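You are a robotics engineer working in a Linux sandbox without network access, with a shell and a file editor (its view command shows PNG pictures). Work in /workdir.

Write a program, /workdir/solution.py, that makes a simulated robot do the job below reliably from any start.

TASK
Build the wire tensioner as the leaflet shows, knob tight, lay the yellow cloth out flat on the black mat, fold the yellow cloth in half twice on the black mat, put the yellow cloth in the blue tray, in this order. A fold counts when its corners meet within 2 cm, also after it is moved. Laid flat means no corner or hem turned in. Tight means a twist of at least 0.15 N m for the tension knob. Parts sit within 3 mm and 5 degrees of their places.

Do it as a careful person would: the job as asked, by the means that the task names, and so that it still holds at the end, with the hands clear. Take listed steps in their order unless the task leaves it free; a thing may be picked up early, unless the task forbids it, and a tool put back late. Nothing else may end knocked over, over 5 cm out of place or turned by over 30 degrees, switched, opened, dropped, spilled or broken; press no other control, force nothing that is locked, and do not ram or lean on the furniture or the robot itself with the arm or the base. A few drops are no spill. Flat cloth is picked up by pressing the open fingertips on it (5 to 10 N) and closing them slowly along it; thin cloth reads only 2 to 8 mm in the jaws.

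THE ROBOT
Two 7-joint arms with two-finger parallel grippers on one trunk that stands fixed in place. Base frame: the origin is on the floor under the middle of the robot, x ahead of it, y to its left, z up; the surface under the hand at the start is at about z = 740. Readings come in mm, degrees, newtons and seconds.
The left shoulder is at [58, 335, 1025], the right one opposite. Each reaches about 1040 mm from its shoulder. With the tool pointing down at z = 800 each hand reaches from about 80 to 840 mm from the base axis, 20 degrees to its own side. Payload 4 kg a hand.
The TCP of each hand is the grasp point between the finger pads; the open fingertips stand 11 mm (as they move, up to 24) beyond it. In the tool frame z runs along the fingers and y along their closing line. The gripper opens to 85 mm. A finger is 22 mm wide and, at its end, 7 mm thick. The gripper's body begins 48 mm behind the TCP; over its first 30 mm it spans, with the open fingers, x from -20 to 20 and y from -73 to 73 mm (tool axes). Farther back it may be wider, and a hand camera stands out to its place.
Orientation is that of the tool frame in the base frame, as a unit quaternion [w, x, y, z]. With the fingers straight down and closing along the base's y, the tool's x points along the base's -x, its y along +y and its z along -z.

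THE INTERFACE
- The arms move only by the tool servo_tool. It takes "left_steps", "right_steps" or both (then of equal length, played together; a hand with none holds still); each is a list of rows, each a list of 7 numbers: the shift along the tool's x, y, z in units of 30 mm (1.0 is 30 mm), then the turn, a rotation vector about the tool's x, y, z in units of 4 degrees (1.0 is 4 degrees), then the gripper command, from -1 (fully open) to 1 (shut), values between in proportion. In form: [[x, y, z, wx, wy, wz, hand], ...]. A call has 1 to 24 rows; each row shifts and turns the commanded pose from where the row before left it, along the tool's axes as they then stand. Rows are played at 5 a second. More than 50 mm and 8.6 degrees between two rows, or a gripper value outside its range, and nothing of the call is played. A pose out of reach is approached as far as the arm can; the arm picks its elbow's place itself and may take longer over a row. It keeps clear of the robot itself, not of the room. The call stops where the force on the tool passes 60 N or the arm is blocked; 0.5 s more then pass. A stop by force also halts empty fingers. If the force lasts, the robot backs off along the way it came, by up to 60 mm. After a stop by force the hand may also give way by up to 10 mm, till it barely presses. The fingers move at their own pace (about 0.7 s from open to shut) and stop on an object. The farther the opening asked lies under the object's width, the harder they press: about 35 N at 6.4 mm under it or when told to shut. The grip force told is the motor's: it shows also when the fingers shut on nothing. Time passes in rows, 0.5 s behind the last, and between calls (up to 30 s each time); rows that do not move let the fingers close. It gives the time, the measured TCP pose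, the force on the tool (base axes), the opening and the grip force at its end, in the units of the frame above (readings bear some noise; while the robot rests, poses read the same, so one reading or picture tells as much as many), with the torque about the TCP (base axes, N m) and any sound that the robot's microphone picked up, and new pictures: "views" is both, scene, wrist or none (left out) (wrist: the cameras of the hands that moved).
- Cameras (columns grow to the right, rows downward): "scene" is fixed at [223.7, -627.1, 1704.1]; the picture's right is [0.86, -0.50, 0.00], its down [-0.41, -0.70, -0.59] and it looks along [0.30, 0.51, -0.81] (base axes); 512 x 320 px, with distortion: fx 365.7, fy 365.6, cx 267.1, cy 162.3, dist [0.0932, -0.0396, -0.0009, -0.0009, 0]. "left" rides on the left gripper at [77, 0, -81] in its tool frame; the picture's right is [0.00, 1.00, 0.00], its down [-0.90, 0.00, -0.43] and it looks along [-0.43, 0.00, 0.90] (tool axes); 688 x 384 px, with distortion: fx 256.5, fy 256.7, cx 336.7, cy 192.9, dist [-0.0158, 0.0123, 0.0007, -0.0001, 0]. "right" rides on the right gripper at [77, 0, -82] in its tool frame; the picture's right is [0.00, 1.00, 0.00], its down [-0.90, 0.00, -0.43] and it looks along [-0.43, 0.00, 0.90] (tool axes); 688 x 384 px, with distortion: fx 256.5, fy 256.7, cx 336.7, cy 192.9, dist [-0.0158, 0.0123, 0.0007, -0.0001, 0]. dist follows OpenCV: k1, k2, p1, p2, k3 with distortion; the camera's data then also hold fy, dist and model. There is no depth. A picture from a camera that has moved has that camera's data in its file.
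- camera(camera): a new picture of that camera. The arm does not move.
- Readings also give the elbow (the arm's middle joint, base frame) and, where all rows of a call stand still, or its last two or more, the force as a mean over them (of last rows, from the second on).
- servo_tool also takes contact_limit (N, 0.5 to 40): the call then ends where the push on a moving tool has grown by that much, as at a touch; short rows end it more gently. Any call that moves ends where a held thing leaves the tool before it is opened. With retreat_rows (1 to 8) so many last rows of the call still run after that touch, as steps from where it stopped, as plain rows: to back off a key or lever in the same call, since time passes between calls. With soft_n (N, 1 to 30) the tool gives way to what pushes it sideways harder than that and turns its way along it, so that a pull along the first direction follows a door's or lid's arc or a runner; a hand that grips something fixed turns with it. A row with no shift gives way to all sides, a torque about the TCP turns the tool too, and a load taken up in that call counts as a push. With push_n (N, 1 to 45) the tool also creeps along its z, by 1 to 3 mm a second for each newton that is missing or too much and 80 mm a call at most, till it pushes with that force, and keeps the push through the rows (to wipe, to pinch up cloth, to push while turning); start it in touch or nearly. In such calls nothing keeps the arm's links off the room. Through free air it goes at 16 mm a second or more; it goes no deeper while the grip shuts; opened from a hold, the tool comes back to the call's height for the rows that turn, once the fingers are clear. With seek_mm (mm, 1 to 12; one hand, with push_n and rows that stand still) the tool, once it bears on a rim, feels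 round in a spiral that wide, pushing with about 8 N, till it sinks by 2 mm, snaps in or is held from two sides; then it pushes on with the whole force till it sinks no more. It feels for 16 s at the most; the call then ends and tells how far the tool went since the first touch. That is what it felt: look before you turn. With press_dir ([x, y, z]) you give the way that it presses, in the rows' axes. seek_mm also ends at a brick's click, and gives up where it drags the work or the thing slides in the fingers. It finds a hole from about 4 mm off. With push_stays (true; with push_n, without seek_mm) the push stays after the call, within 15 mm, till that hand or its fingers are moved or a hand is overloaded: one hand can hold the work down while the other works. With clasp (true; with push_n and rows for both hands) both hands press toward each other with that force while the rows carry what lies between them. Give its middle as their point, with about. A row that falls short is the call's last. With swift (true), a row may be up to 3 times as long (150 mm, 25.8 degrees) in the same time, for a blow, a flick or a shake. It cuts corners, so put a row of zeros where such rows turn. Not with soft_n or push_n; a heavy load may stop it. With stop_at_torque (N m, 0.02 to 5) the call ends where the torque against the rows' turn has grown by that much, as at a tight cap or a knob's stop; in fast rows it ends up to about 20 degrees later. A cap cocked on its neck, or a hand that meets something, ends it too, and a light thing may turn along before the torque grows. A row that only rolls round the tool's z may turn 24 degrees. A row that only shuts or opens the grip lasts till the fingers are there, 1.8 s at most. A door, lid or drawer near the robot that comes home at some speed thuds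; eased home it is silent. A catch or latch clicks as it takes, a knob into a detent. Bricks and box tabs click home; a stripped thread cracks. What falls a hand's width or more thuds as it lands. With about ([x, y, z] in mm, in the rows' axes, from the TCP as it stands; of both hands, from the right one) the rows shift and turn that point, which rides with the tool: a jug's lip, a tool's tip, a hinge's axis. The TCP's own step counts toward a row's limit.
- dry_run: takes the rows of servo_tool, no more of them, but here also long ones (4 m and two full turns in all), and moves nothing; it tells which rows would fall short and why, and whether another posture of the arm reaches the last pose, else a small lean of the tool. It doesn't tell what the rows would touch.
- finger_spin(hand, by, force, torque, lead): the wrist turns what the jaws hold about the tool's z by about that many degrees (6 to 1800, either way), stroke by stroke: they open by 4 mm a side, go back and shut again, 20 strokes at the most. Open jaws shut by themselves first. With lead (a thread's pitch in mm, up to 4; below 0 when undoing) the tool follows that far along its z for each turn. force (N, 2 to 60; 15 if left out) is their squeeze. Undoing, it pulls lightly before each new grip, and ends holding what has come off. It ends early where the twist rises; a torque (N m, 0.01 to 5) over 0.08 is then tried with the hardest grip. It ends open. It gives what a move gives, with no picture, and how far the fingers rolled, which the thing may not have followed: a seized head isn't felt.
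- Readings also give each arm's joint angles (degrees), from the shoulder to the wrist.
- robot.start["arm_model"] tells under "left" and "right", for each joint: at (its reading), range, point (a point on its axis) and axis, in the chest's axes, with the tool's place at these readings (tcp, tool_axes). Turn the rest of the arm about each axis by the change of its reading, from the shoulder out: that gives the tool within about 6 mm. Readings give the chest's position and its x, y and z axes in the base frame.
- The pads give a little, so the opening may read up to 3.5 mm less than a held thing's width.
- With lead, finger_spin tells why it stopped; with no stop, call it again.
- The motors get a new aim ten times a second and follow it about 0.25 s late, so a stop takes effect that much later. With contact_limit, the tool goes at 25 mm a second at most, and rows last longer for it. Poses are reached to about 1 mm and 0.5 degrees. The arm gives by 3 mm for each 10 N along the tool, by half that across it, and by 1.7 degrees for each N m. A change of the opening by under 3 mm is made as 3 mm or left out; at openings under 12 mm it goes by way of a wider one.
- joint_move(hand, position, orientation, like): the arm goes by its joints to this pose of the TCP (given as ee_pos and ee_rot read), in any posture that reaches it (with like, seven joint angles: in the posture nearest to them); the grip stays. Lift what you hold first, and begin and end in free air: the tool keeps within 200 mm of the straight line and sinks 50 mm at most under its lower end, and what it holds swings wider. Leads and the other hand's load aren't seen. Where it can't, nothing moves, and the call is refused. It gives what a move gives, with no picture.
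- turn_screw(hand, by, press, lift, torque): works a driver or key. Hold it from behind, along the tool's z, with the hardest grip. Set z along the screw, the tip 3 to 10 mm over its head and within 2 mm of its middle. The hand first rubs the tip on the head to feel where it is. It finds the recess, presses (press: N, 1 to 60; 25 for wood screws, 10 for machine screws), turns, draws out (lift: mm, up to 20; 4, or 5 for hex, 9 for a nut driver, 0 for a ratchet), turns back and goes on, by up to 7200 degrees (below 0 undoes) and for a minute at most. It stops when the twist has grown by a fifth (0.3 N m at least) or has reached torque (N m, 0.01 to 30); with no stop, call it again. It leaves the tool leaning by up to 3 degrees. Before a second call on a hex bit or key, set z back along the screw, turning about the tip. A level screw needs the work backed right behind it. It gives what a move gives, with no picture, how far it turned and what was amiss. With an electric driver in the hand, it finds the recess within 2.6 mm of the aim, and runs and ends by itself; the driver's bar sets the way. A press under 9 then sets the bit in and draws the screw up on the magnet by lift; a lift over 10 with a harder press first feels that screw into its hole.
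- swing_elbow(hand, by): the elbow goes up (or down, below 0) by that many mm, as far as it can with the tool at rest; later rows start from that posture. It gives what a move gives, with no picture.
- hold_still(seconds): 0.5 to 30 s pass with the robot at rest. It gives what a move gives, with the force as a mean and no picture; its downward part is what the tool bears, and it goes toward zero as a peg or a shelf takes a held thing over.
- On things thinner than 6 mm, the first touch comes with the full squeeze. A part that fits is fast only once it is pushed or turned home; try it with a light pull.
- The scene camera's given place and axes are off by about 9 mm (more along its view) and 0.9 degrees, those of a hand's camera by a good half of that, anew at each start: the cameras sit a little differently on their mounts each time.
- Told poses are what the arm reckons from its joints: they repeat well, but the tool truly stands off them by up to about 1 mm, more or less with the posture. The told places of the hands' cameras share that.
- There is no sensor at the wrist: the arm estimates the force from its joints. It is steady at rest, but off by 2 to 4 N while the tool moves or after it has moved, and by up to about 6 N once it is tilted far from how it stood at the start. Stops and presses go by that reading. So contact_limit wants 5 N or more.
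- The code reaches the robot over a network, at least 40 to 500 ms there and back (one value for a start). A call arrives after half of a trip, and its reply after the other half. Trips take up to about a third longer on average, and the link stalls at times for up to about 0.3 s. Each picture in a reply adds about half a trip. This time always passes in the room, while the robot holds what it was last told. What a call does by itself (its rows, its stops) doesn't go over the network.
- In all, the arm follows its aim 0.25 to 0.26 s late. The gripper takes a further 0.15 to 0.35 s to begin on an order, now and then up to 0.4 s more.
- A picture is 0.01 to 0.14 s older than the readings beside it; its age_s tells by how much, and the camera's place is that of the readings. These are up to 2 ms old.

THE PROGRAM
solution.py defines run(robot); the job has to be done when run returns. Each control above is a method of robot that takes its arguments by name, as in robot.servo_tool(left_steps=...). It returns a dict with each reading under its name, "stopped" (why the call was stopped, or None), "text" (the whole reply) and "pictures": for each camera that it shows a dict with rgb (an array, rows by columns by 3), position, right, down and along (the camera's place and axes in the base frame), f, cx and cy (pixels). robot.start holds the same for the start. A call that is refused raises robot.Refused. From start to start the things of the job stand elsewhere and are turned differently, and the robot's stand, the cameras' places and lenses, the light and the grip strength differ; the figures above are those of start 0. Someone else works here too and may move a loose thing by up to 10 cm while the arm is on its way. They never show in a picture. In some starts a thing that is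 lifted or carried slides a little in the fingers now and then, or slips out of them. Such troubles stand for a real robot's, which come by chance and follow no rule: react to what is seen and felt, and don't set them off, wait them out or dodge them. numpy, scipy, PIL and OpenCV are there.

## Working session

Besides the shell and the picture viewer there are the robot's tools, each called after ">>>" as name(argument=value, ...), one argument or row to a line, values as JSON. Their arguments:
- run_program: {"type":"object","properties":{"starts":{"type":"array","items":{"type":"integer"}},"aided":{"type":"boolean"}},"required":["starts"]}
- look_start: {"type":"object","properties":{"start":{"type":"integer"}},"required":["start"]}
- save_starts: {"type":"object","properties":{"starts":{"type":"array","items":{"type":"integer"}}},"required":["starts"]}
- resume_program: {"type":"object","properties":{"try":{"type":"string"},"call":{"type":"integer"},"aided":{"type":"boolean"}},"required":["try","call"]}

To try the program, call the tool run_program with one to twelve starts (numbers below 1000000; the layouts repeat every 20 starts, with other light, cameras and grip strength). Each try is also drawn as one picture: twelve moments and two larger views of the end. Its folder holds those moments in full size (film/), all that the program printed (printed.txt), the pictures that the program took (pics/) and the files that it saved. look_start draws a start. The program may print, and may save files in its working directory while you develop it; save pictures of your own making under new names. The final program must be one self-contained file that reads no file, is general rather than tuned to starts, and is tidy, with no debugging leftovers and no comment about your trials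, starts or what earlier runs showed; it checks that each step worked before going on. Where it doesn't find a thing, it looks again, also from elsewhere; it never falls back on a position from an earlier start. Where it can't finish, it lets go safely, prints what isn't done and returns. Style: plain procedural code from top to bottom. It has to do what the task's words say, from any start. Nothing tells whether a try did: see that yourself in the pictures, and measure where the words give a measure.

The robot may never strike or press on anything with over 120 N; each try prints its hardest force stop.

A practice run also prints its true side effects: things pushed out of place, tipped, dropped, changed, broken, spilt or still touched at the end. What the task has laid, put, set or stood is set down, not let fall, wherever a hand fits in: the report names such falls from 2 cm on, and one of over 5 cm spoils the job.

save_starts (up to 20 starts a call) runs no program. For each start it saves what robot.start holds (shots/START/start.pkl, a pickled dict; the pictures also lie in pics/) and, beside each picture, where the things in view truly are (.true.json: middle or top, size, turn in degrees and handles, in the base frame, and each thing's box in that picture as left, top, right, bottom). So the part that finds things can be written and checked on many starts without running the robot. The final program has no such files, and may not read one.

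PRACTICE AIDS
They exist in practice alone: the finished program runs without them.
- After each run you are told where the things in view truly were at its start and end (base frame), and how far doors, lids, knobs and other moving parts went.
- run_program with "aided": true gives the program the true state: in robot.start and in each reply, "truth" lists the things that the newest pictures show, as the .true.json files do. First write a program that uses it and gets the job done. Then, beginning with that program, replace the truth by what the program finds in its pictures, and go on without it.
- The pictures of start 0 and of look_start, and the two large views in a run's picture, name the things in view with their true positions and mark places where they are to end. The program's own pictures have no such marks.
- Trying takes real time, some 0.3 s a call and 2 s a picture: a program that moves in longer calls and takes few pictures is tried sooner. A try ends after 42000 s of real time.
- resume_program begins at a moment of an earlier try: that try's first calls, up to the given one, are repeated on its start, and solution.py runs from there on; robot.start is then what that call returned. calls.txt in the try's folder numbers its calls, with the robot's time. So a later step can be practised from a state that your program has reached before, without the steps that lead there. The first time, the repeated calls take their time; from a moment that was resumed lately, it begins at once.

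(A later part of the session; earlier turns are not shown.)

View /workdir/tmp/m.png

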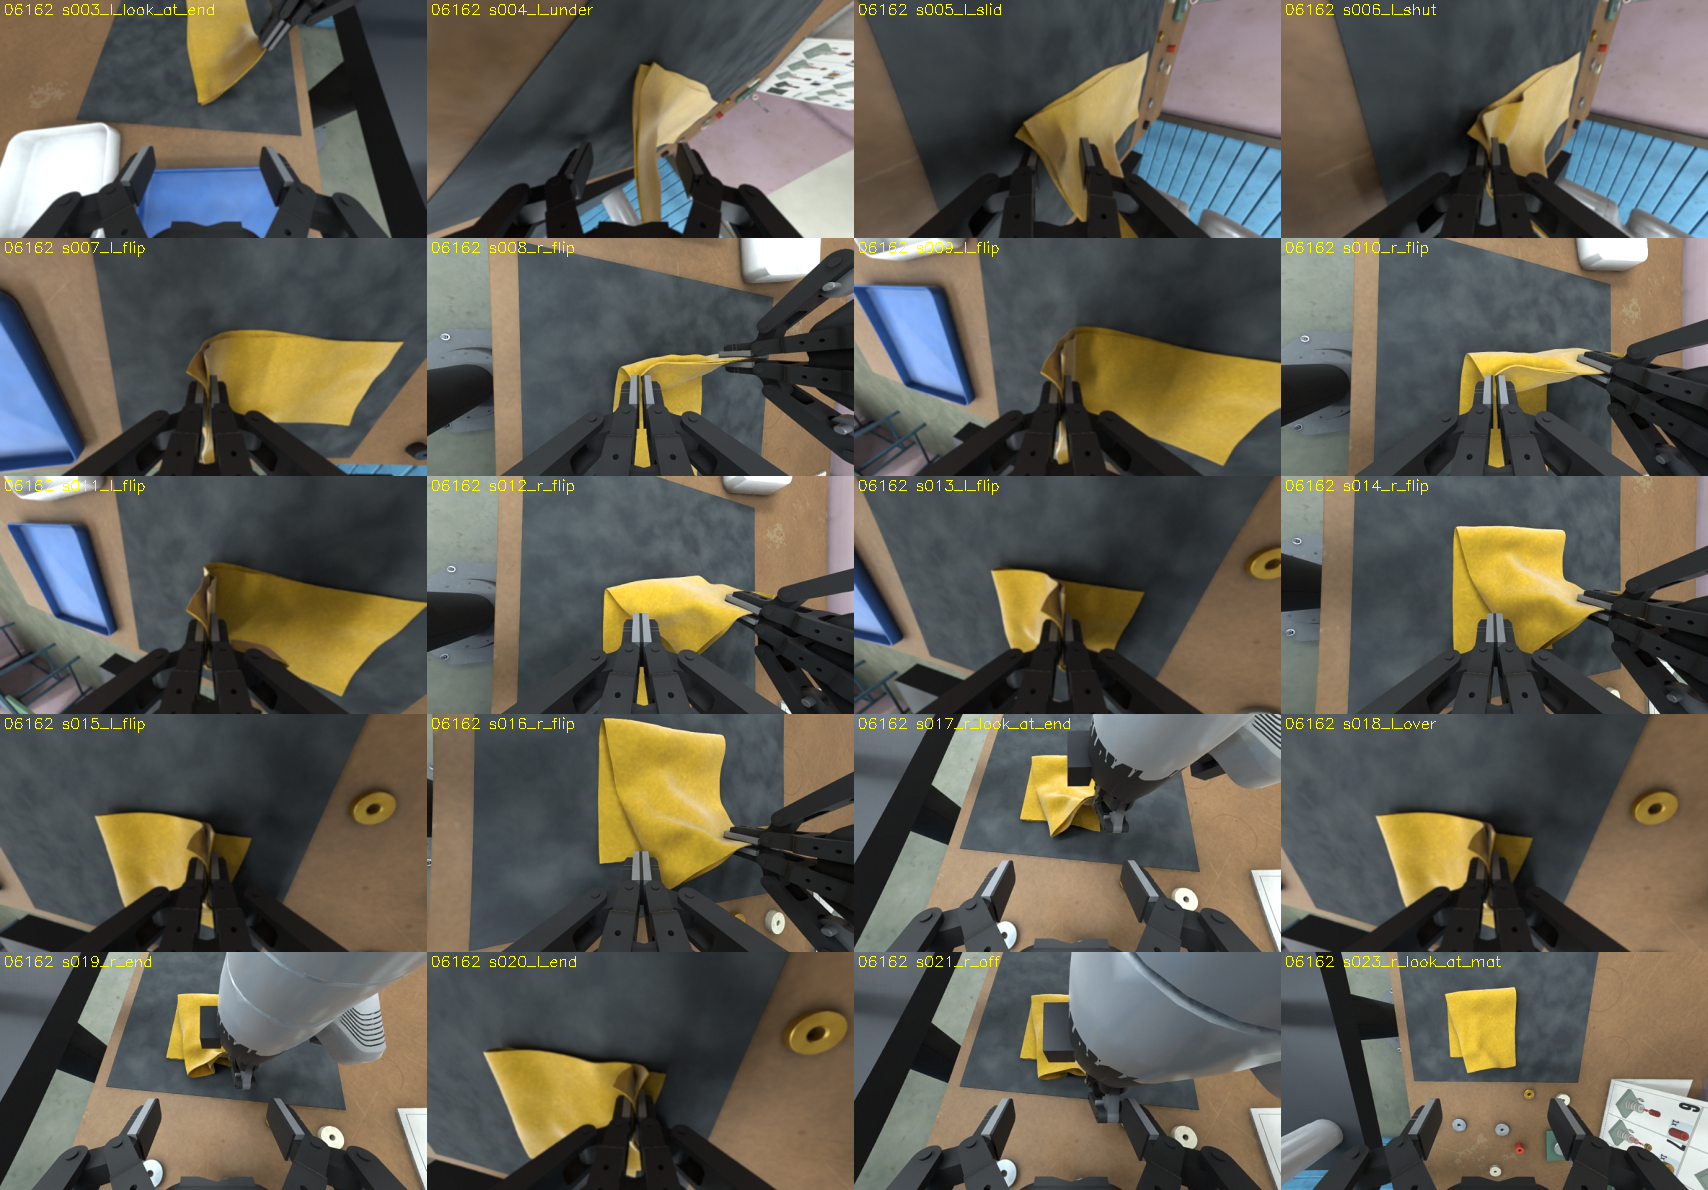

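```bash
cd /workdir/dev; wc -l p*.py c30.py c31.py cl.py dbg.py; cat p1_core.py
```

```text
   372 p1_core.py
   156 p2_survey.py
   147 p3_parts.py
   363 p4_tensioner.py
   132 p5_cloth.py
   422 p6_handling.py
   262 p7_fold.py
    18 pk.py
    46 c30.py
    57 c31.py
    28 cl.py
    45 dbg.py
  2048 total
"""Build the wire tensioner, lay the cloth out flat, fold it twice and put it in the tray.

Lengths are in mm, angles in degrees and forces in newtons, all in the base frame.
A pose is [x, y, z, yaw, lean about x, lean about y]; all angles zero is fingers straight down.
"""
import cv2
import numpy as np
from scipy import ndimage
from scipy.optimize import least_squares
from scipy.spatial.transform import Rotation

HANDS = ("left", "right")
SIDE = {"left": 1, "right": -1}
DOWN = np.diag([-1.0, 1.0, -1.0])
CAMERA_OFFSET = 77.0
SHOULDER = {hand: np.array([58.0, 335.0 * SIDE[hand], 1025.0]) for hand in HANDS}
WRIST_BEHIND_TCP, WRIST_REACH = 338.0, 738.0

bot = None
arm = {hand: {"pose": np.zeros(6), "grip": -1.0, "mount": np.zeros(6)} for hand in HANDS}
world = {"table": 740.0, "mat_z": 742.0, "wood": np.array([130.0, 90.0, 55.0]), "parts": [], "foot": None,
         "rims": np.zeros((0, 2)), "last held": []}


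class Trouble(Exception):
    """A step that could not be done."""


# ---------------------------------------------------------------- geometry

def unit(v):
    v = np.asarray(v, float)
    return v / max(np.linalg.norm(v), 1e-9)


def heading(angle):
    return np.array([np.cos(np.radians(angle)), np.sin(np.radians(angle))])


def bearing(v):
    return float(np.degrees(np.arctan2(v[1], v[0])))


def wrap(angle, period=360.0):
    return (angle + period / 2) % period - period / 2


def distance(a, b):
    return float(np.linalg.norm(np.asarray(a, float)[:2] - np.asarray(b, float)[:2]))


def pose_at(xy, z, yaw, lean=(0.0, 0.0)):
    return np.array([xy[0], xy[1], z, yaw, lean[0], lean[1]], float)


def lean_toward(direction, angle):
    """The lean that swings the fingertips toward a level direction."""
    d = unit(direction[:2])
    return angle * np.array([d[1], -d[0]])


def axes_of(pose):
    lean = Rotation.from_rotvec([pose[4], pose[5], 0.0], degrees=True)
    return (lean * Rotation.from_euler("z", pose[3], degrees=True)).as_matrix() @ DOWN


def pose_from(position, axes, near_yaw):
    lean = lean_toward(axes[:, 2], np.degrees(np.arccos(np.clip(-axes[2, 2], -1, 1))))
    upright = Rotation.from_rotvec([*-lean, 0.0], degrees=True).as_matrix() @ axes
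    return pose_at(position, position[2], near_yaw + wrap(bearing(-upright[:, 0]) - near_yaw), lean)


def tip_reach(gap):
    """How far the fingertips stand beyond the TCP at this opening."""
    return float(np.interp(gap, [0, 17, 25, 34, 42, 55, 68, 85], [24.3, 24.5, 24.2, 23.3, 22.5, 20.1, 17, 11]))


def grip_for(gap):
    return float(np.clip(1 - gap / 42.5, -1, 1))


def middle_yaw(hand, xy):
    """The yaw in the middle of the wrist's range at this place."""
    return bearing(xy[:2] - SHOULDER[hand][:2]) + 165 * SIDE[hand]


def wrist_yaws(hand, xy, yaw, period=180.0):
    """The yaws, a period apart, that the wrist reaches at this place; the nearest to its present one first."""
    middle = middle_yaw(hand, xy)
    options = np.arange(middle - 150 + (yaw - middle + 150) % period, middle + 150, period)
    return sorted(options, key=lambda option: abs(option - arm[hand]["pose"][3]))


def reaches(hand, pose):
    return np.linalg.norm(pose[:3] - WRIST_BEHIND_TCP * axes_of(pose)[:, 2] - SHOULDER[hand]) < WRIST_REACH


def tip_pose(hand, xy, height, yaw, level=False, lean=(0.0, 0.0)):
    """The pose that holds the shut fingertips this high over the mat, pointing down or as little outward as the reach asks.

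    If level, the tool leans only about its closing line, so that both fingertips stay equally high."""
    outward = xy[:2] - SHOULDER[hand][:2]
    if level:
        outward = heading(yaw) * np.copysign(1, heading(yaw) @ outward)
    for angle in range(0, 26 if level else 56, 2):
        pose = pose_at(xy, world["mat_z"] + height + 0.18 * angle + 0.14 * np.hypot(*lean), yaw, lean_toward(outward, angle) + lean)
        pose[:3] -= tip_reach(0) * axes_of(pose)[:, 2]
        if reaches(hand, pose):
            break
    return pose


# ---------------------------------------------------------------- motion

def note(reply):
    """Keep the readings of a reply."""
    for hand in HANDS:
        if hand + "_ee_pos" in reply:
            state, position = arm[hand], reply[hand + "_ee_pos"]
            state["joints"] = np.array(reply[hand + "_joint angles"], float)
            wound = middle_yaw(hand, position) - SIDE[hand] * state["joints"][6]
            w, x, y, z = reply[hand + "_ee_rot"]
            state["pose"] = pose_from(position, Rotation.from_quat([x, y, z, w]).as_matrix(), wound)
            state["gap"] = reply[hand + "_finger_gap"]
            state["squeeze"] = reply[hand + "_gripper_force"]
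            state["force"] = np.array(reply.get(hand + "_mean force", reply[hand + "_force"]), float)
            state["torque"] = np.array(reply[hand + "_ft_torque"], float)
    return reply


def row_between(a, b, grip):
    axes = axes_of(a)
    turn = Rotation.from_matrix(axes.T @ axes_of(b)).as_rotvec(degrees=True)
    return [float(v) for v in (*(axes.T @ (b[:3] - a[:3]) / 30), *(turn / 4), grip)]


def plan(paths, step):
    """Cut the hands' paths (equally many poses each) into equally many short steps."""
    tracks = {hand: [arm[hand]["pose"]] for hand in paths}
    for goals in zip(*paths.values()):
        moves = [np.asarray(goal, float) - tracks[hand][-1] for hand, goal in zip(paths, goals)]
        count = max(max(np.linalg.norm(m[:3]) / step, (abs(m[3]) + np.hypot(m[4], m[5])) / 8.3) for m in moves)
        count = max(1, int(np.ceil(count)))
        for hand, m in zip(paths, moves):
            start = tracks[hand][-1]
            tracks[hand] += [start + m * (k + 1) / count for k in range(count)]
    return tracks


def follow(paths, step=40.0, **options):
    """Move the hands along their paths together. Returns why the motion stopped, or None."""
    tracks = plan(paths, step)
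    count = len(next(iter(tracks.values()))) - 1
    for first in range(0, count, 24):
        last = min(first + 24, count)
        steps = {}
        for hand, track in tracks.items():
            steps[hand + "_steps"] = [row_between(track[k], track[k + 1], arm[hand]["grip"]) for k in range(first, last)]
        reply = note(bot.servo_tool(**steps, **options))
        if reply["stopped"]:
            return reply["stopped"]
    return None


def miss(hand, pose):
    """How far the hand is from a pose, a degree counted as a millimetre."""
    return float(np.linalg.norm(arm[hand]["pose"] - pose))


def move(paths, step=40.0, within=4.0):
    """Move the hands through free air and make sure that they arrive. Returns whether they did."""
    ends = {hand: path[-1:] for hand, path in paths.items()}
    stopped = follow(paths, step)
    for _ in range(3):
        if stopped or all(miss(hand, ends[hand][0]) <= within for hand in paths):
            break
        stopped = follow(ends, step)
    return all(miss(hand, ends[hand][0]) <= max(within, 2.0) for hand in paths)


def go(hand, *path, **options):
    return move({hand: path}, **options)


def lower(hand, pose, step, limit):
    """Move toward a pose till the hand bears on something, going on after stops that were no touch. Returns whether it does."""
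    for _ in range(4):
        before = arm[hand]["pose"].copy()
        if not follow({hand: [pose]}, step, contact_limit=limit):
            return False
        if miss(hand, before) < 2.5 or miss(hand, pose) < 5:
            break
    return True


def at_height(hand, z):
    pose = arm[hand]["pose"].copy()
    pose[2] = z
    return pose


def travel(hand, pose, height, **options):
    """Rise to at least this height, cross over and come down to the pose."""
    path = [at_height(hand, height)] if arm[hand]["pose"][2] < height - 3 else []
    if pose[2] < height:
        path.append(pose_at(pose, height, pose[3], pose[4:]))
    return go(hand, *path, pose, **options)


def cross_over(poses, height, **options):
    """The same for several hands at once."""
    paths = {}
    for hand, pose in poses.items():
        paths[hand] = [at_height(hand, max(height, arm[hand]["pose"][2])), pose_at(pose, max(height, pose[2]), pose[3], pose[4:]), pose]
    return move(paths, **options)


def set_jaws(gaps, rows=1, **options):
    """Bring the jaws to these openings, evenly over so many rows."""
    steps = {}
    for hand, gap in gaps.items():
        grips = np.linspace(arm[hand]["grip"], grip_for(gap), rows + 1)[1:]
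        steps[hand + "_steps"] = [[0.0] * 6 + [float(g)] for g in grips]
        arm[hand]["grip"] = grip_for(gap)
    return note(bot.servo_tool(**steps, **options))


def hold(hand, rows, **options):
    """Rows that stand still, for the options that press or feel."""
    return note(bot.servo_tool(**{hand + "_steps": [[0.0] * 6 + [arm[hand]["grip"]]] * rows}, **options))


def roll(hand, angle, step, **options):
    """Turn the hand about its own axis, clockwise as seen from behind it. Returns why it stopped, or None."""
    count = int(np.ceil(abs(angle) / step))
    rows = [[0.0] * 5 + [float(angle / count / 4), arm[hand]["grip"]]] * count
    return note(bot.servo_tool(**{hand + "_steps": rows}, **options))["stopped"]


def rest(seconds=0.5):
    return note(bot.hold_still(seconds=seconds))


def park_pose(hand):
    return pose_at([380, 430 * SIDE[hand]], 1060, 90 * SIDE[hand])


def reset_posture(hand):
    """Bring the arm by its joints to its parking pose, elbow up and wrist well inside its range."""
    pose = park_pose(hand)
    x, y, z, w = Rotation.from_matrix(axes_of(pose)).as_quat()
    note(bot.joint_move(hand=hand, position=[float(v) for v in pose[:3]], orientation=[w, x, y, z],
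                        like=[-35, 12, -25, 98, 5, 72, 85]))


def contorted(hand):
    """Whether the wrist or the elbow has swung over to its other side."""
    joints = arm[hand]["joints"]
    return joints[5] < 20 or abs(joints[4]) > 80 or abs(joints[2]) > 100


def park(hand):
    if not travel(hand, park_pose(hand), 960, step=48, within=15) or contorted(hand):
        log("posture", hand, arm[hand]["joints"], arm[hand]["pose"])
        reset_posture(hand)


def feel_surface(hand, xy):
    """The height of the bare surface here, by a touch with the shut fingers."""
    yaw = arm[hand]["pose"][3]
    arm[hand]["grip"] = 1.0
    travel(hand, pose_at(xy, world["table"] + 45, yaw), 900)
    if not follow({hand: [pose_at(xy, world["table"] + 5, yaw)]}, 2.5, contact_limit=7):
        raise Trouble("no surface under the hand")
    return arm[hand]["pose"][2] - tip_reach(0)


# ---------------------------------------------------------------- cameras

def shoot(hand):
    """A picture from a hand's camera, with the pose and opening that the hand had."""
    picture = dict(bot.camera(camera=hand)["pictures"][hand], hand=hand, gap=arm[hand]["gap"])
    offset, turn = arm[hand]["camera"]
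    axes = np.column_stack([picture["right"], picture["down"], picture["along"]]) @ turn.T
    picture["pose"] = pose_from(picture["position"] - axes @ offset, axes, arm[hand]["pose"][3])
    return picture


def note_cameras(reply):
    """Keep where each camera is meant to sit in its tool's frame."""
    for hand in HANDS:
        picture, pose = reply["pictures"][hand], arm[hand]["pose"]
        seen_axes = np.column_stack([picture["right"], picture["down"], picture["along"]])
        arm[hand]["camera"] = (axes_of(pose).T @ (picture["position"] - pose[:3]), axes_of(pose).T @ seen_axes)


def camera_frame(picture, mount=None):
    """The camera's place and its axes (as columns), corrected for how it sits on its mount."""
    mount = arm[picture["hand"]]["mount"] if mount is None else mount
    axes = np.column_stack([picture["right"], picture["down"], picture["along"]])
    return picture["position"] + axes @ mount[:3], axes @ Rotation.from_rotvec(mount[3:], degrees=True).as_matrix()


def project(picture, points, mount=None):
    place, axes = camera_frame(picture, mount)
    seen = (np.asarray(points, float) - place) @ axes
    depth = np.maximum(seen[..., 2], 1.0)
    x, y = np.clip(seen[..., 0] / depth, -2, 2), np.clip(seen[..., 1] / depth, -2, 2)
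    k1, k2, p1, p2, k3 = picture["dist"]
    r2 = x * x + y * y
    scale = 1 + r2 * (k1 + r2 * (k2 + r2 * k3))
    u = x * scale + 2 * p1 * x * y + p2 * (r2 + 2 * x * x)
    v = y * scale + p1 * (r2 + 2 * y * y) + 2 * p2 * x * y
    return np.stack([picture["f"] * u + picture["cx"], picture["fy"] * v + picture["cy"]], -1)


def rays(picture, pixels, mount=None):
    """The camera's place and the directions in which it sees these pixels."""
    place, axes = camera_frame(picture, mount)
    lens = np.array([[picture["f"], 0, picture["cx"]], [0, picture["fy"], picture["cy"]], [0, 0, 1]])
    flat = cv2.undistortPoints(np.asarray(pixels, float).reshape(-1, 1, 2), lens, np.asarray(picture["dist"], float))
    return place, np.column_stack([flat.reshape(-1, 2), np.ones(len(flat))]) @ axes.T


def on_level(picture, pixels, z, mount=None):
    place, directions = rays(picture, pixels, mount)
    return place + directions * ((z - place[2]) / directions[:, 2])[:, None]


def with_z(points, z):
    points = np.asarray(points, float)
    return np.concatenate([points[..., :2], np.full(points.shape[:-1] + (1,), float(z))], -1)


def sample(image, pixels):
    pixels = np.asarray(pixels, np.float32)
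    grid = pixels.reshape(-1, pixels.shape[-2], 2)
    values = cv2.remap(image, grid[..., 0], grid[..., 1], cv2.INTER_LINEAR)
    return values.reshape(pixels.shape[:-1] + image.shape[2:])


def clear_of_fingers(picture):
    """1 where the hand's own fingers do not hide the picture."""
    height, width = picture["rgb"].shape[:2]
    mask = np.ones((height, width), np.float32)
    half = picture["gap"] / 2
    for side in (-1, 1):
        outline = [(half * 1.85 - 24, 196 + half * 0.6), (half * 2.15 + 42, 196 + half * 0.6),
                   (half * 3.3 + 70, 255 + half * 1.1), (half * 3.0 + 240, 345 + half * 0.4),
                   (half * 3.0 + 240, height), (half * 1.85 - 24, height)]
        cv2.fillPoly(mask, [np.int32([(picture["cx"] + side * u, v) for u, v in outline])], 0)
    mask[-32:, 200:-200] = 0
    mask[[0, -1]] = 0
    mask[:, [0, -1]] = 0
    return mask


def top_view(picture, centre, half, z, scale=1.0):
    """The level z seen from straight above: rows run along x, columns along y, scale mm apart.

    Returns the colours, where they are valid, and the place of the first pixel."""
    offsets = np.arange(-half, half + scale / 2, scale)
    grid = np.stack(np.meshgrid(centre[0] + offsets, centre[1] + offsets, indexing="ij"), -1)
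    pixels = project(picture, with_z(grid, z))
    return sample(picture["rgb"].astype(np.float32), pixels), sample(clear_of_fingers(picture), pixels) > 0.99, grid[0, 0]


def viewing_pose(xy, height, yaw, back=0.0):
    """The pose that holds the camera this high straight over a place, the tool tipped back by so much."""
    pose = pose_at(xy, height, yaw, lean_toward(heading(yaw), -back))
    pose[:3] -= axes_of(pose) @ [CAMERA_OFFSET, 0, -81]
    return pose
```

```bash
cd /workdir/dev; cat p7_fold.py
```

```text
# ---------------------------------------------------------------- folding the cloth

FACE_DEPTH, STRIP_TURN, SHEAR = 28.0, 10.0, -5.0


def finger_pose(xy, height, gap, yaw, lean, toward):
    """The pose with the inner edge of the fingertip that lies toward this side this high over a place."""
    pose = pose_at(xy, world["mat_z"] + height, yaw, lean)
    axes = axes_of(pose)
    pose[:3] -= tip_reach(gap) * axes[:, 2] + gap / 2 * axes[:, 1] * np.sign(axes[:2, 1] @ toward)
    return pose


def work_jaws(hand, pose_for, gaps):
    """Take the jaws through these openings, the hand at the pose that goes with each."""
    track = [arm[hand]["pose"], *map(pose_for, gaps)]
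    arm[hand]["grip"] = grip_for(gaps[-1])
    note(bot.servo_tool(**{hand + "_steps": [row_between(a, b, grip_for(gap)) for a, b, gap in zip(track, track[1:], gaps)]}))


def take_folded_edge(hand, edge, inward, depth, yaw):
    """Set one fingertip on the cloth and sweep its folded edge up against it with the other. Returns whether it is held."""
    spot, lean, gap = edge + depth * inward, lean_toward(inward, 4), depth + 22
    arm[hand]["grip"] = grip_for(gap)
    if not travel(hand, finger_pose(spot, 40, gap, yaw, lean, inward), over_stud(), step=48):
        return False
    lower(hand, finger_pose(spot, 2, gap, yaw, lean, inward), 5, 8)
    sweep_jaws({hand: {"gap": gap, "share": 1.0, "line": bearing(inward), "yaw": yaw}}, False, 7)
    return gripping([hand])


def slide_off(hands, way):
    """Open the tilted jaws, the lower fingers staying where they are, and draw them back from the cloth."""
    steps = {}
    for hand in hands:
        upward = float(np.sign(axes_of(arm[hand]["pose"])[:2, 1] @ -way))
        rows = [(upward * 4, 0, 10), (upward * 4, 0, 18), (upward * 4, 0, 26)] + [(0, 0, 26)] * 2 + [(0, -8, 26)] * 8
        steps[hand + "_steps"] = [[0.0, y / 30, z / 30, 0.0, 0.0, 0.0, grip_for(gap)] for y, z, gap in rows]
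        arm[hand]["grip"] = grip_for(26)
    note(bot.servo_tool(**steps))


def corners_to_fold(outline):
    """The flat cloth's corners, named as they will lie once its long sides run from right to left."""
    return np.roll(corners_of(outline), int(full_sides(outline)[0] == LONG_SIDE), 0)


def shear_of(corners):
    """How far the far hem lies to the left of the near one."""
    return (corners[1:3].mean(0) - corners[[0, 3]].mean(0)) @ unit(corners[2:].sum(0) - corners[:2].sum(0))


def square_up(outline):
    """Stretch the flat cloth along a diagonal till it has the slight shear with which its layers will meet. Returns its outline."""
    spring = 4.0
    for _ in range(5):
        corners = corners_to_fold(outline)
        excess = shear_of(corners) - SHEAR
        log("shear", round(shear_of(corners), 1), round(spring, 1), round(tshear(), 1), *flatness())
        if abs(excess) < 2.5:
            break
        ends = sorted(corners[[3, 1]] if excess > 0 else corners[[2, 0]], key=lambda end: -end[1])
        outward = unit(ends[0] - ends[1])
        press_and_draw({hand: end - 20 * SIDE[hand] * outward for hand, end in zip(HANDS, ends)},
                       {hand: (0.375 * abs(excess) + spring) * SIDE[hand] * outward for hand in HANDS})
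        outline = look_at_mat()
        tlog("VIEW")
        if outline is None:
            break
        spring = np.clip(spring + 0.3 * np.sign(excess) * (shear_of(corners_to_fold(outline)) - SHEAR), 1, 14)
    return outline


def first_fold(outline):
    """Pinch up the middles of the short hems and trail the doubled cloth down, its crease toward the robot."""
    corners = corners_to_fold(outline)
    middles = {"left": corners[2:].mean(0), "right": corners[:2].mean(0)}
    across = unit(middles["left"] - middles["right"])
    along = heading(bearing(across) - 90)
    pinches = {hand: dict(pinch_from(middle - 10 * SIDE[hand] * across - PINCH_GAP / 2 * along, along, 0.5),
                          yaw=90 * SIDE[hand] + bearing(along)) for hand, middle in middles.items()}
    if not pinch_up(pinches):
        return False
    _, half, _, yaws = held_pair()
    way, hanging, (mat_x, mat_y) = heading(180 + STRIP_TURN), SHORT_SIDE / 2 - 17, world["mat"]["middle"]
    right_end = min(max(mat_y - 190, world["foot"]["middle"][1] + 90), mat_y + 185 - LONG_SIDE)
    end = np.array([max(440, mat_x - 140), right_end + LONG_SIDE / 2])
    stations = [pair_poses(end - back * way, half + 4, STRIP_TURN, height, yaws, height < 50, lean_toward(way, -tilt))
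                for back, height, tilt in ((hanging + 30, hanging - 12, 12), (65, 45, 25), (30, 16, 25), (0, 5, 25))]
    if not lift_pair(end - (hanging + 100) * way, STRIP_TURN, hanging + 18, 4):
        return False
    tsee("hang")
    if not carry(stations, 22):
        return False
    slide_off(HANDS, way)
    return True


def end_view(middle, outward):
    return viewing_pose(middle + 110 * outward, world["table"] + 270, bearing(outward), 45)


def look_at_end(hand, middle, outward):
    """Look from outside at the end of the doubled cloth on this hand's side. Returns its far and near corners, or None."""
    arm[hand]["grip"] = -1.0
    travel(hand, end_view(middle, outward), over_stud(), step=48, within=15)
    outline = cloth_in([shoot(hand)], middle, 150)
    if outline is None:
        return None
    far = heading(bearing(outward) - 90 * SIDE[hand])
    return [outline[np.argmax(outline @ (outward + side * far))] for side in (1, -1)]


def raise_left_end(corners, along):
    """Raise the crease's left end with the right hand and take the hem that follows it by its faces with the left one.

    The left hand takes it this far from its free corner. Returns whether it holds it alone."""
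    free, creased = corners[2:]
    width, far = distance(free, creased), unit(free - creased)
    inward = heading(bearing(far) - 90)
    yaw = bearing(far) - 270
    top, height = creased + 0.35 * width * far + 22 * inward, 122
    raised = tip_pose("right", top + 12 * inward, height, yaw, lean=lean_toward(far, 25) + lean_toward(inward, -20))
    park("left")
    if not (take_folded_edge("right", creased + 12 * inward, far, 22, yaw) and carry([{"right": raised}], 12)):
        return False
    seen = look_at_end("left", free - 30 * far - 20 * inward, -inward)
    tlog("raised")
    if seen is None or distance(seen[0], free) > 70:
        return False
    corner = with_z(seen[0], world["mat_z"] + 3)
    hem = unit(with_z(top, world["mat_z"] + height) - corner)
    fingers = unit([*inward, -0.65])
    sag = unit(np.cross(fingers, hem))
    log("hem", corner, top, sag)
    axes = np.column_stack([np.cross(sag, fingers), sag, fingers])

    def pose_for(gap, depth=FACE_DEPTH):
        return pose_from(corner + along * hem + 7 * sag + (depth - tip_reach(gap)) * fingers, axes, 45)

    arm["left"]["grip"] = grip_for(70)
    if not (go("left", pose_for(70, -65), pose_for(70, -30)) and go("left", pose_for(70), step=8)):
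        log("under missed", pose_for(70), arm["left"]["pose"], arm["left"]["joints"])
        return False
    shoot("left", "under")
    work_jaws("left", pose_for, [60, 50, 40, 30, 20, 10, 0, 0, 0])
    shoot("left", "shut")
    if not gripping(HANDS):
        return False
    set_jaws({"right": 30})
    go("right", at_height("right", arm["right"]["pose"][2] + 60))
    return True


def second_fold(outline):
    """Turn the left half of the doubled cloth over onto the right half, hem on hem."""
    corners = corners_of(outline)
    along, span = 0.47 * distance(*corners[2:]), distance(*corners[1:3]) - 2 * FACE_DEPTH
    if not raise_left_end(corners, along):
        return False
    creased, free = corners[:2]
    far = unit(free - creased)
    way, middle = heading(bearing(far) - 90), (free + creased) / 2
    park("right")
    goal = free - along * far - FACE_DEPTH * way
    if not carry([{"left": tip_pose("left", goal - back * span * way, height, bearing(far), lean=lean_toward(way, lean))}
                  for back, height, lean in ((0.85, 60, 0), (0.68, 72, -30), (0.42, 98, -30), (0.24, 88, -15))], 15):
        return False
    seen = look_at_end("right", middle - 20 * way, way)
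    tlog("over"); log("end", seen)
    if seen is None or abs(distance(*seen) - distance(free, creased)) > 20:
        return False
    far = unit(seen[0] - seen[1])
    way, yaw = heading(bearing(far) - 90), bearing(far)
    goal, lean = seen[0] - (along - 8) * far - (FACE_DEPTH + 9) * way, lean_toward(way, LAND)
    if LAND < -20: park("right")
    if not carry([{"left": tip_pose("left", goal - back * way, height, yaw, lean=lean)} for back, height in ((15, 40), (0, 11 if LAND > -20 else 8))], 10):
        return False
    tsee("end", "left"); log("lean", arm["left"]["pose"])
    if LAND < -20:
        slide_off(["left"], way)
        return True
    work_jaws("left", lambda gap: finger_pose(goal, 15, gap, yaw, lean, -way), [10, 20, 30, 40, 40])
    go("left", *(finger_pose(goal + on * way, height, 40, yaw, lean, -way) for on, height in ((20, 27), (25, 70))), step=10)
    return True


def move_packet(outline, end, way, stations):
    """Let the packet hang from its second crease and trail it down, the left hand going through these stations.

    Each is a distance before the end, a height over the mat less or more than the hanging length, and a tilt."""
    corners = corners_of(outline)
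    crease, inward = corners[2:].mean(0), heading(bearing(corners[2] - corners[3]) - 90)
    yaw = bearing(-inward) + 90
    if not take_folded_edge("left", crease, inward, CREASE_DEPTH, yaw):
        return False
    log("crease gap", arm["left"]["gap"])
    poses = [tip_pose("left", crease + on * inward, height, yaw) for on, height in ((35, 50), (60, 110), (80, 160))]
    if not carry([{"left": pose} for pose in poses], 15):
        return False
    shoot("right", "hanging"); tlog("hung")
    poses = [tip_pose("left", end - back * way, height, bearing(way) + 90, lean=lean_toward(way, -tilt)) for back, height, tilt in stations]
    if not carry([{"left": pose} for pose in poses], 15):
        return False
    tsee("laid", "left")
    slide_off(["left"], way)
    return True


def is_folded(outline, sides, play):
    """Whether the outline is a rectangle of this depth and width on the mat, so that no layer stands out from the others."""
    if outline is None:
        return False
    excess = sides_of(outline) - np.tile(sides, 2)
    log("folded?", excess, round(area_of(outline) / np.prod(sides), 3), round(deepest_dent(outline), 1), corners_show(outline, 9))
    return np.all(np.abs(excess) < np.tile(play, 2)) and abs(area_of(outline) / np.prod(sides) - 1) < 0.12


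# ---------------------------------------------------------------- putting the cloth in the tray

TRAY_SIDES, TRAY_RIM, TRAY_FLOOR = np.array([220.0, 240.0]), 25.0, 4.0


def tray_in(picture, centre, half):
    """The blue tray's rim in this picture, or None."""
    rgb, valid, origin = top_view(picture, centre, half, world["table"] + TRAY_RIM, 2.0)
    red, green, blue = np.moveaxis(np.log(blur(rgb, 0.8) + 4), -1, 0)
    labels, count = ndimage.label(closed(opened(valid & (blue - red > 0.3) & (blue - green > 0.11), 1), 3))
    for label in range(1, count + 1):
        tray = rectangle_of(labels == label, origin, 2.0)
        if np.abs(np.sort(tray["sides"]) - TRAY_SIDES).max() < 25:
            return tray
    return None


def find_tray():
    """Look over the table for the blue tray, and then at it from straight above. Returns it and that picture."""
    arm["left"]["grip"] = -1.0
    for spot in ((-60, 380), (60, 480), (-140, 500), (60, 280), (0, 600)):
        xy = world["mat"]["middle"] + spot
        for _ in range(3):
            travel("left", viewing_pose(xy, world["table"] + 400, 90, 20), over_stud(), step=48, within=15)
            picture = shoot("left")
            tray = tray_in(picture, xy, 360)
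            log("tray", tray)
            if tray is None:
                break
            if distance(tray["middle"], xy) < 50:
                return tray, picture
            xy = tray["middle"]
    raise Trouble("the blue tray was not found")


def put_in_tray(outline):
    """Let the packet hang from its second crease and trail it over the tray's rim onto its floor."""
    park("right")
    tray, _ = find_tray()
    way = heading(90 + tray["yaw"])
    stations = ((250, 150, 0), (170, 138, 5), (120, 115, 15), (75, 80, 25), (35, 42, 25), (15, 18, 25), (0, 9, 25))
    return move_packet(outline, tray["middle"] + 62 * way, way, stations)
```

```bash
cd /workdir/dev; cat c31.py; echo ------; cat c30.py; echo -----; cat cl.py; echo ----; cat go.sh mk.sh
```

```text
def layers(tag, cam="right"):
    if cam: shoot(cam, tag)
    c = tcloth()[0][ORDER]; R = np.array([[*FAR, 0], [FAR[1], -FAR[0], 0], [0, 0, 1]]); f = lambda v: (v @ R.T).round().astype(int).tolist()
    tip = arm["left"]["pose"][:3] + 24.3 * axes_of(arm["left"]["pose"])[:, 2]
    log(tag, c[0].round().astype(int).tolist(), f(c[1:] - c[0]), "tip", f(c[2:] - tip), "max", apart()["max"], "open", tcloth()[1], "top", tcloth()[2], "gap", [round(arm[h]["gap"], 1) for h in HANDS])
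def take_corner(taker, free, creased, along, height=105, tilt=40, depth=24):
    lifter = HANDS[taker == "left"]
    far = unit(free - creased); inward = heading(bearing(far) - 90 * SIDE[taker]); yaw = bearing(far) + 90 * SIDE[lifter]
    top = creased + 45 * far + 22 * inward
    raised = tip_pose(lifter, top + 12 * inward, height, yaw, lean=lean_toward(far, 25) + lean_toward(inward, -20))
    park(taker)
    log("edge", take_folded_edge(lifter, creased + 12 * inward, far, 22, yaw), arm[lifter]["gap"]); carry([{lifter: raised}], 12)
    seen = look_at_end(taker, free - 30 * far - 20 * inward, -inward); layers("raised", None); log(seen)
    corner = with_z(seen[0], world["mat_z"] + 3)
    hem = unit(with_z(top, world["mat_z"] + height) - corner)
    fingers = unit([*inward, -np.tan(np.radians(tilt))])
    closing = unit(np.cross(hem, fingers)); yaw = bearing(far) + 180 * SIDE[taker]
    axes = np.column_stack([np.cross(closing, fingers), closing, fingers])
    def pose_for(gap, depth=28):
        return pose_from(corner + 75 * hem - 12 * SIDE[taker] * closing + (depth - tip_reach(gap)) * fingers, axes, yaw)
    arm[taker]["grip"] = grip_for(70)
    log(pose_for(70), go(taker, pose_for(70, -65), pose_for(70, -30)), go(taker, pose_for(70), step=8)); shoot(taker, "under")
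    work_jaws(taker, pose_for, [60, 50, 40, 30, 30])
    spot, lean = seen[0] - along * far + depth * inward, lean_toward(inward, 90 - tilt)
    go(taker, finger_pose(spot, 10, 30, yaw, lean, -inward), step=6); layers("slid", taker)
    work_jaws(taker, lambda gap: finger_pose(spot, 10, gap, yaw, lean, -inward), [20, 10, 0, 0, 0]); layers("shut", taker)
    return gripping(HANDS)
def run(robot):
    global ORDER, FAR
    restore(robot); log("V", V)
    outline = cloth_in([shoot(h) for h in HANDS], world["mat"]["middle"], 330); corners = corners_of(outline)
    FAR = unit(corners[1] - corners[0]); ORDER = {229: [1, 0, 3, 2], 261: [2, 3, 0, 1], 439: [2, 3, 0, 1], 460: [1, 0, 3, 2], 263: [1, 0, 3, 2]}
    ORDER = ORDER[min(ORDER, key=lambda t: abs(t + 1.6 - DBG["time"]))]
    along, trail, depth = V["along"], V["trail"], V["depth"]
    take_corner("left", corners[2], corners[3], along, depth=depth)
    span = distance(*corners[1:3]) - 40; creased, free = corners[:2]
    far = unit(free - creased); way, middle, yaw = heading(bearing(far) - 90), (free + creased) / 2, bearing(far) + 180
    goal = free - along * far - 20 * way
    if V["two"]:
        other = creased + 20 * far - 12 * way
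        for back, height, lean, rlean in ((0.85, 70, 5, -20), (0.68, 90, -20, -25), (0.42, 100, -25, -25), (0.2, 65, -15, -25), (0.07, 35, -12, -25)):
            carry([{"left": tip_pose("left", goal - back * span * way, height, yaw, lean=lean_toward(way, lean)),
                    "right": tip_pose("right", other - back * span * way, height, yaw - 270, lean=lean_toward(way, rlean) + lean_toward(far, 22))}], 15); layers("flip", "left"); shoot("right", "flip")
        set_jaws({"right": 35}); go("right", at_height("right", arm["right"]["pose"][2] + 60)); park("right")
    else:
        set_jaws({"right": 30}); go("right", at_height("right", arm["right"]["pose"][2] + 60)); park("right")
        arm["right"]["grip"] = -1.0; travel("right", end_view(middle - 20 * way, way), over_stud(), step=48, within=15)
        for back, height, lean, side in V["path"]:
            carry([{"left": tip_pose("left", goal - back * span * way - side * far, height, yaw, lean=lean_toward(way, lean))}], 15); layers("flip")
    seen = look_at_end("right", middle - 20 * way, way); layers("over", "left"); log("end", seen)
    goal, lean = seen[0] - along * far - V["short"] * way, lean_toward(way, -12)
    carry([{"left": tip_pose("left", goal - back * way - side * far, height, yaw, lean=lean)} for back, height, side in ((10, 30, trail), (0, 9, 0))], 10)
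    layers("end"); shoot("left", "end")
    work_jaws("left", lambda gap: finger_pose(goal, 13, gap, yaw, lean, -way), [10, 20, 30, 40, 40])
    go("left", *(finger_pose(goal + on * way, height, 40, yaw, lean, -way) for on, height in ((20, 27), (25, 70))), step=10)
    layers("off")
    look_at_mat(); layers("FOLD2", None)
------
def layers(tag, cam="right"):
    if cam: shoot(cam, tag)
    c = tcloth()[0][ORDER]
    log(tag, c[0].round().astype(int).tolist(), (c[1:] - c[0]).round().astype(int).tolist(), "max", apart()["max"], "open", tcloth()[1], "top", tcloth()[2], "gap", [round(arm[h]["gap"], 1) for h in HANDS])
def side_look(spot, way, tag):
    arm["left"]["grip"] = -1.0
    travel("left", viewing_pose(spot + 80 * way, world["table"] + 190, wrist_yaws("left", spot, bearing(way), 360.0)[0], 45), 860, step=48, within=15); layers(tag, "left")
def take_stack(corners):
    creased, free = corners[:2]
    far = unit(free - creased); inward = heading(bearing(far) + 90); yaw = bearing(far) + 90
    top, height = creased + 45 * far + 22 * inward, V["height"]
    raised = tip_pose("left", top + 12 * inward, height, yaw, lean=lean_toward(far, 25) + lean_toward(inward, -20))
    log("edge", take_folded_edge("left", creased + 12 * inward, far, 22, yaw), arm["left"]["gap"]); carry([{"left": raised}], 12)
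    seen = look_at_end("right", free - 30 * far - 20 * inward, -inward); layers("raised", None); log(seen)
    corner = with_z(seen[0], world["mat_z"] + 3)
    hem = unit(with_z(top, world["mat_z"] + height) - corner)
    fingers = unit([*inward, -np.tan(np.radians(V["tilt"]))])
    sag = unit(np.cross(hem, fingers))
    axes = np.column_stack([np.cross(sag, fingers), sag, fingers])
    def pose_for(gap, depth=28):
        return pose_from(corner + 75 * hem + 12 * sag + (depth - tip_reach(gap)) * fingers, axes, -170)
    arm["right"]["grip"] = grip_for(70)
    log(pose_for(70), go("right", pose_for(70, -65), pose_for(70, -30)), go("right", pose_for(70), step=8)); layers("under"); shoot("left", "under")
    work_jaws("right", pose_for, [60, 50, 40, 30, 30])
    spot, yaw, lean = seen[0] - V["along"] * far + V["depth"] * inward, bearing(far) - 180, lean_toward(inward, 90 - V["tilt"])
    go("right", finger_pose(spot, 10, 30, yaw, lean, -inward), step=6); layers("slid"); shoot("left", "slid")
    work_jaws("right", lambda gap: finger_pose(spot, 10, gap, yaw, lean, -inward), [20, 10, 0, 0, 0]); layers("shut"); shoot("left", "shut")
    set_jaws({"left": 30}); go("left", at_height("left", arm["left"]["pose"][2] + 60))
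    return spot, far, inward, yaw
def run(robot):
    global ORDER
    restore(robot); ORDER = [1, 0, 3, 2]; log("V", V)
    outline = cloth_in([shoot(h) for h in HANDS], world["mat"]["middle"], 330); layers("start", None)
    park("right"); tray, _ = find_tray()
    c = corners_of(outline); spot, far, inward, yaw = take_stack(c)
    arm["left"]["grip"] = -1.0
    travel("left", viewing_pose((430, 330), 1050, 90, 55), 1000, step=48, within=15)
    diagonal = unit(c[3] - c[1])
    for on, h, lean in ((10, 50, 45), (60, 150, 40), (110, 235, 40)):
        carry([{"right": tip_pose("right", spot + on * diagonal, h, yaw, lean=lean_toward(inward, lean))}], 15); layers("lift%d" % h, "left")
    travel("left", viewing_pose((430, 760), 1000, 90, 55), 1000, step=48, within=15)
    way = heading(-48 + tray["yaw"]); end = tray["middle"] + 70 * way; inward = heading(90 + tray["yaw"]); yaw = tray["yaw"] - 180
    for back, h, lean in ((170, 240, 55), (150, 180, 55), (70, 95, 50), (20, 35, 50), (0, 10, 50)):
        carry([{"right": tip_pose("right", end - back * way, h - 0.14 * lean, yaw, lean=lean_toward(inward, lean))}], 20); layers("lay%d" % h, "left")
    slide_off(["right"], -inward); layers("off", "left")
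    park("right"); side_look(end, heading(-20), "side"); find_tray(); layers("end", None)
-----
def variant(robot):
    return int(abs(robot.start["left_ee_pos"][0] * 10 + robot.start["right_ee_pos"][1] * 10))
def tlog(tag):
    c = tcloth()
    if c: log(tag, c[0].round().astype(int).tolist(), c[1], c[2], [round(arm[h]["gap"], 1) for h in HANDS])
def peek(tag, cam="scene"):
    r = bot.camera(camera=cam); truth_of(r); DBG["n"] += 1
    cv2.imwrite("s%03d_%s_%s.png" % (DBG["n"], cam[0], tag), r["pictures"][cam]["rgb"][..., ::-1]); tlog(tag)
def apart():
    c = tcloth()[0]; d = lambda i, j: round(float(np.linalg.norm(c[i] - c[j])))
    return {"03": d(0, 3), "12": d(1, 2), "01": d(0, 1), "max": max(d(i, j) for i in range(4) for j in range(i))}
ROUNDS, FOLD_INSET, FORCE, CARRY = 14, 12, True, 0
def tsee(tag, cam="right"):
    truth_of(bot.camera(camera=cam)); tlog(tag)
def flatness():
    c, share, top = tcloth(); s = np.linalg.norm(np.roll(c, -1, 0) - c, axis=1)
    return "open %.2f top %.0f short" % (share, top - 742), (np.array([300, 340, 300, 340]) - s).round().astype(int).tolist()
def both(tag):
    for hand in HANDS: shoot(hand, tag)
def tshear():
    c = tcloth()[0][:, :2]; q = c - c.mean(0); c = c[[int(np.argmax(q @ k)) for k in ((-1, -1), (1, -1), (1, 1), (-1, 1))]]
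    return shear_of(np.roll(c, int(distance(c[0], c[1]) > distance(c[1], c[2])), 0))
def closeups(hand, corner, out, tag):
    arm[hand]["grip"] = -1.0
    for off, h, back, turn in ((10, 185, 25, 0), (95, 170, 50, 0)):
        yaw = wrist_yaws(hand, corner, out + turn, 360.0)
        if not yaw: log("no yaw"); continue
        travel(hand, viewing_pose(corner + off * heading(out + turn), world["table"] + h + 40, yaw[0], back), over_stud(), step=48, within=15); shoot(hand, tag)
----
#!/bin/bash
# go.sh cN.py 'python line'
cd /workdir/dev; echo "$2" > v.py; ./mk.sh cl.py state.py $1 v.py
#!/bin/bash
cd /workdir/dev; cat p[0-9]*.py dbg.py "$@" > ../solution.py; python3 -m py_compile ../solution.py; date
```

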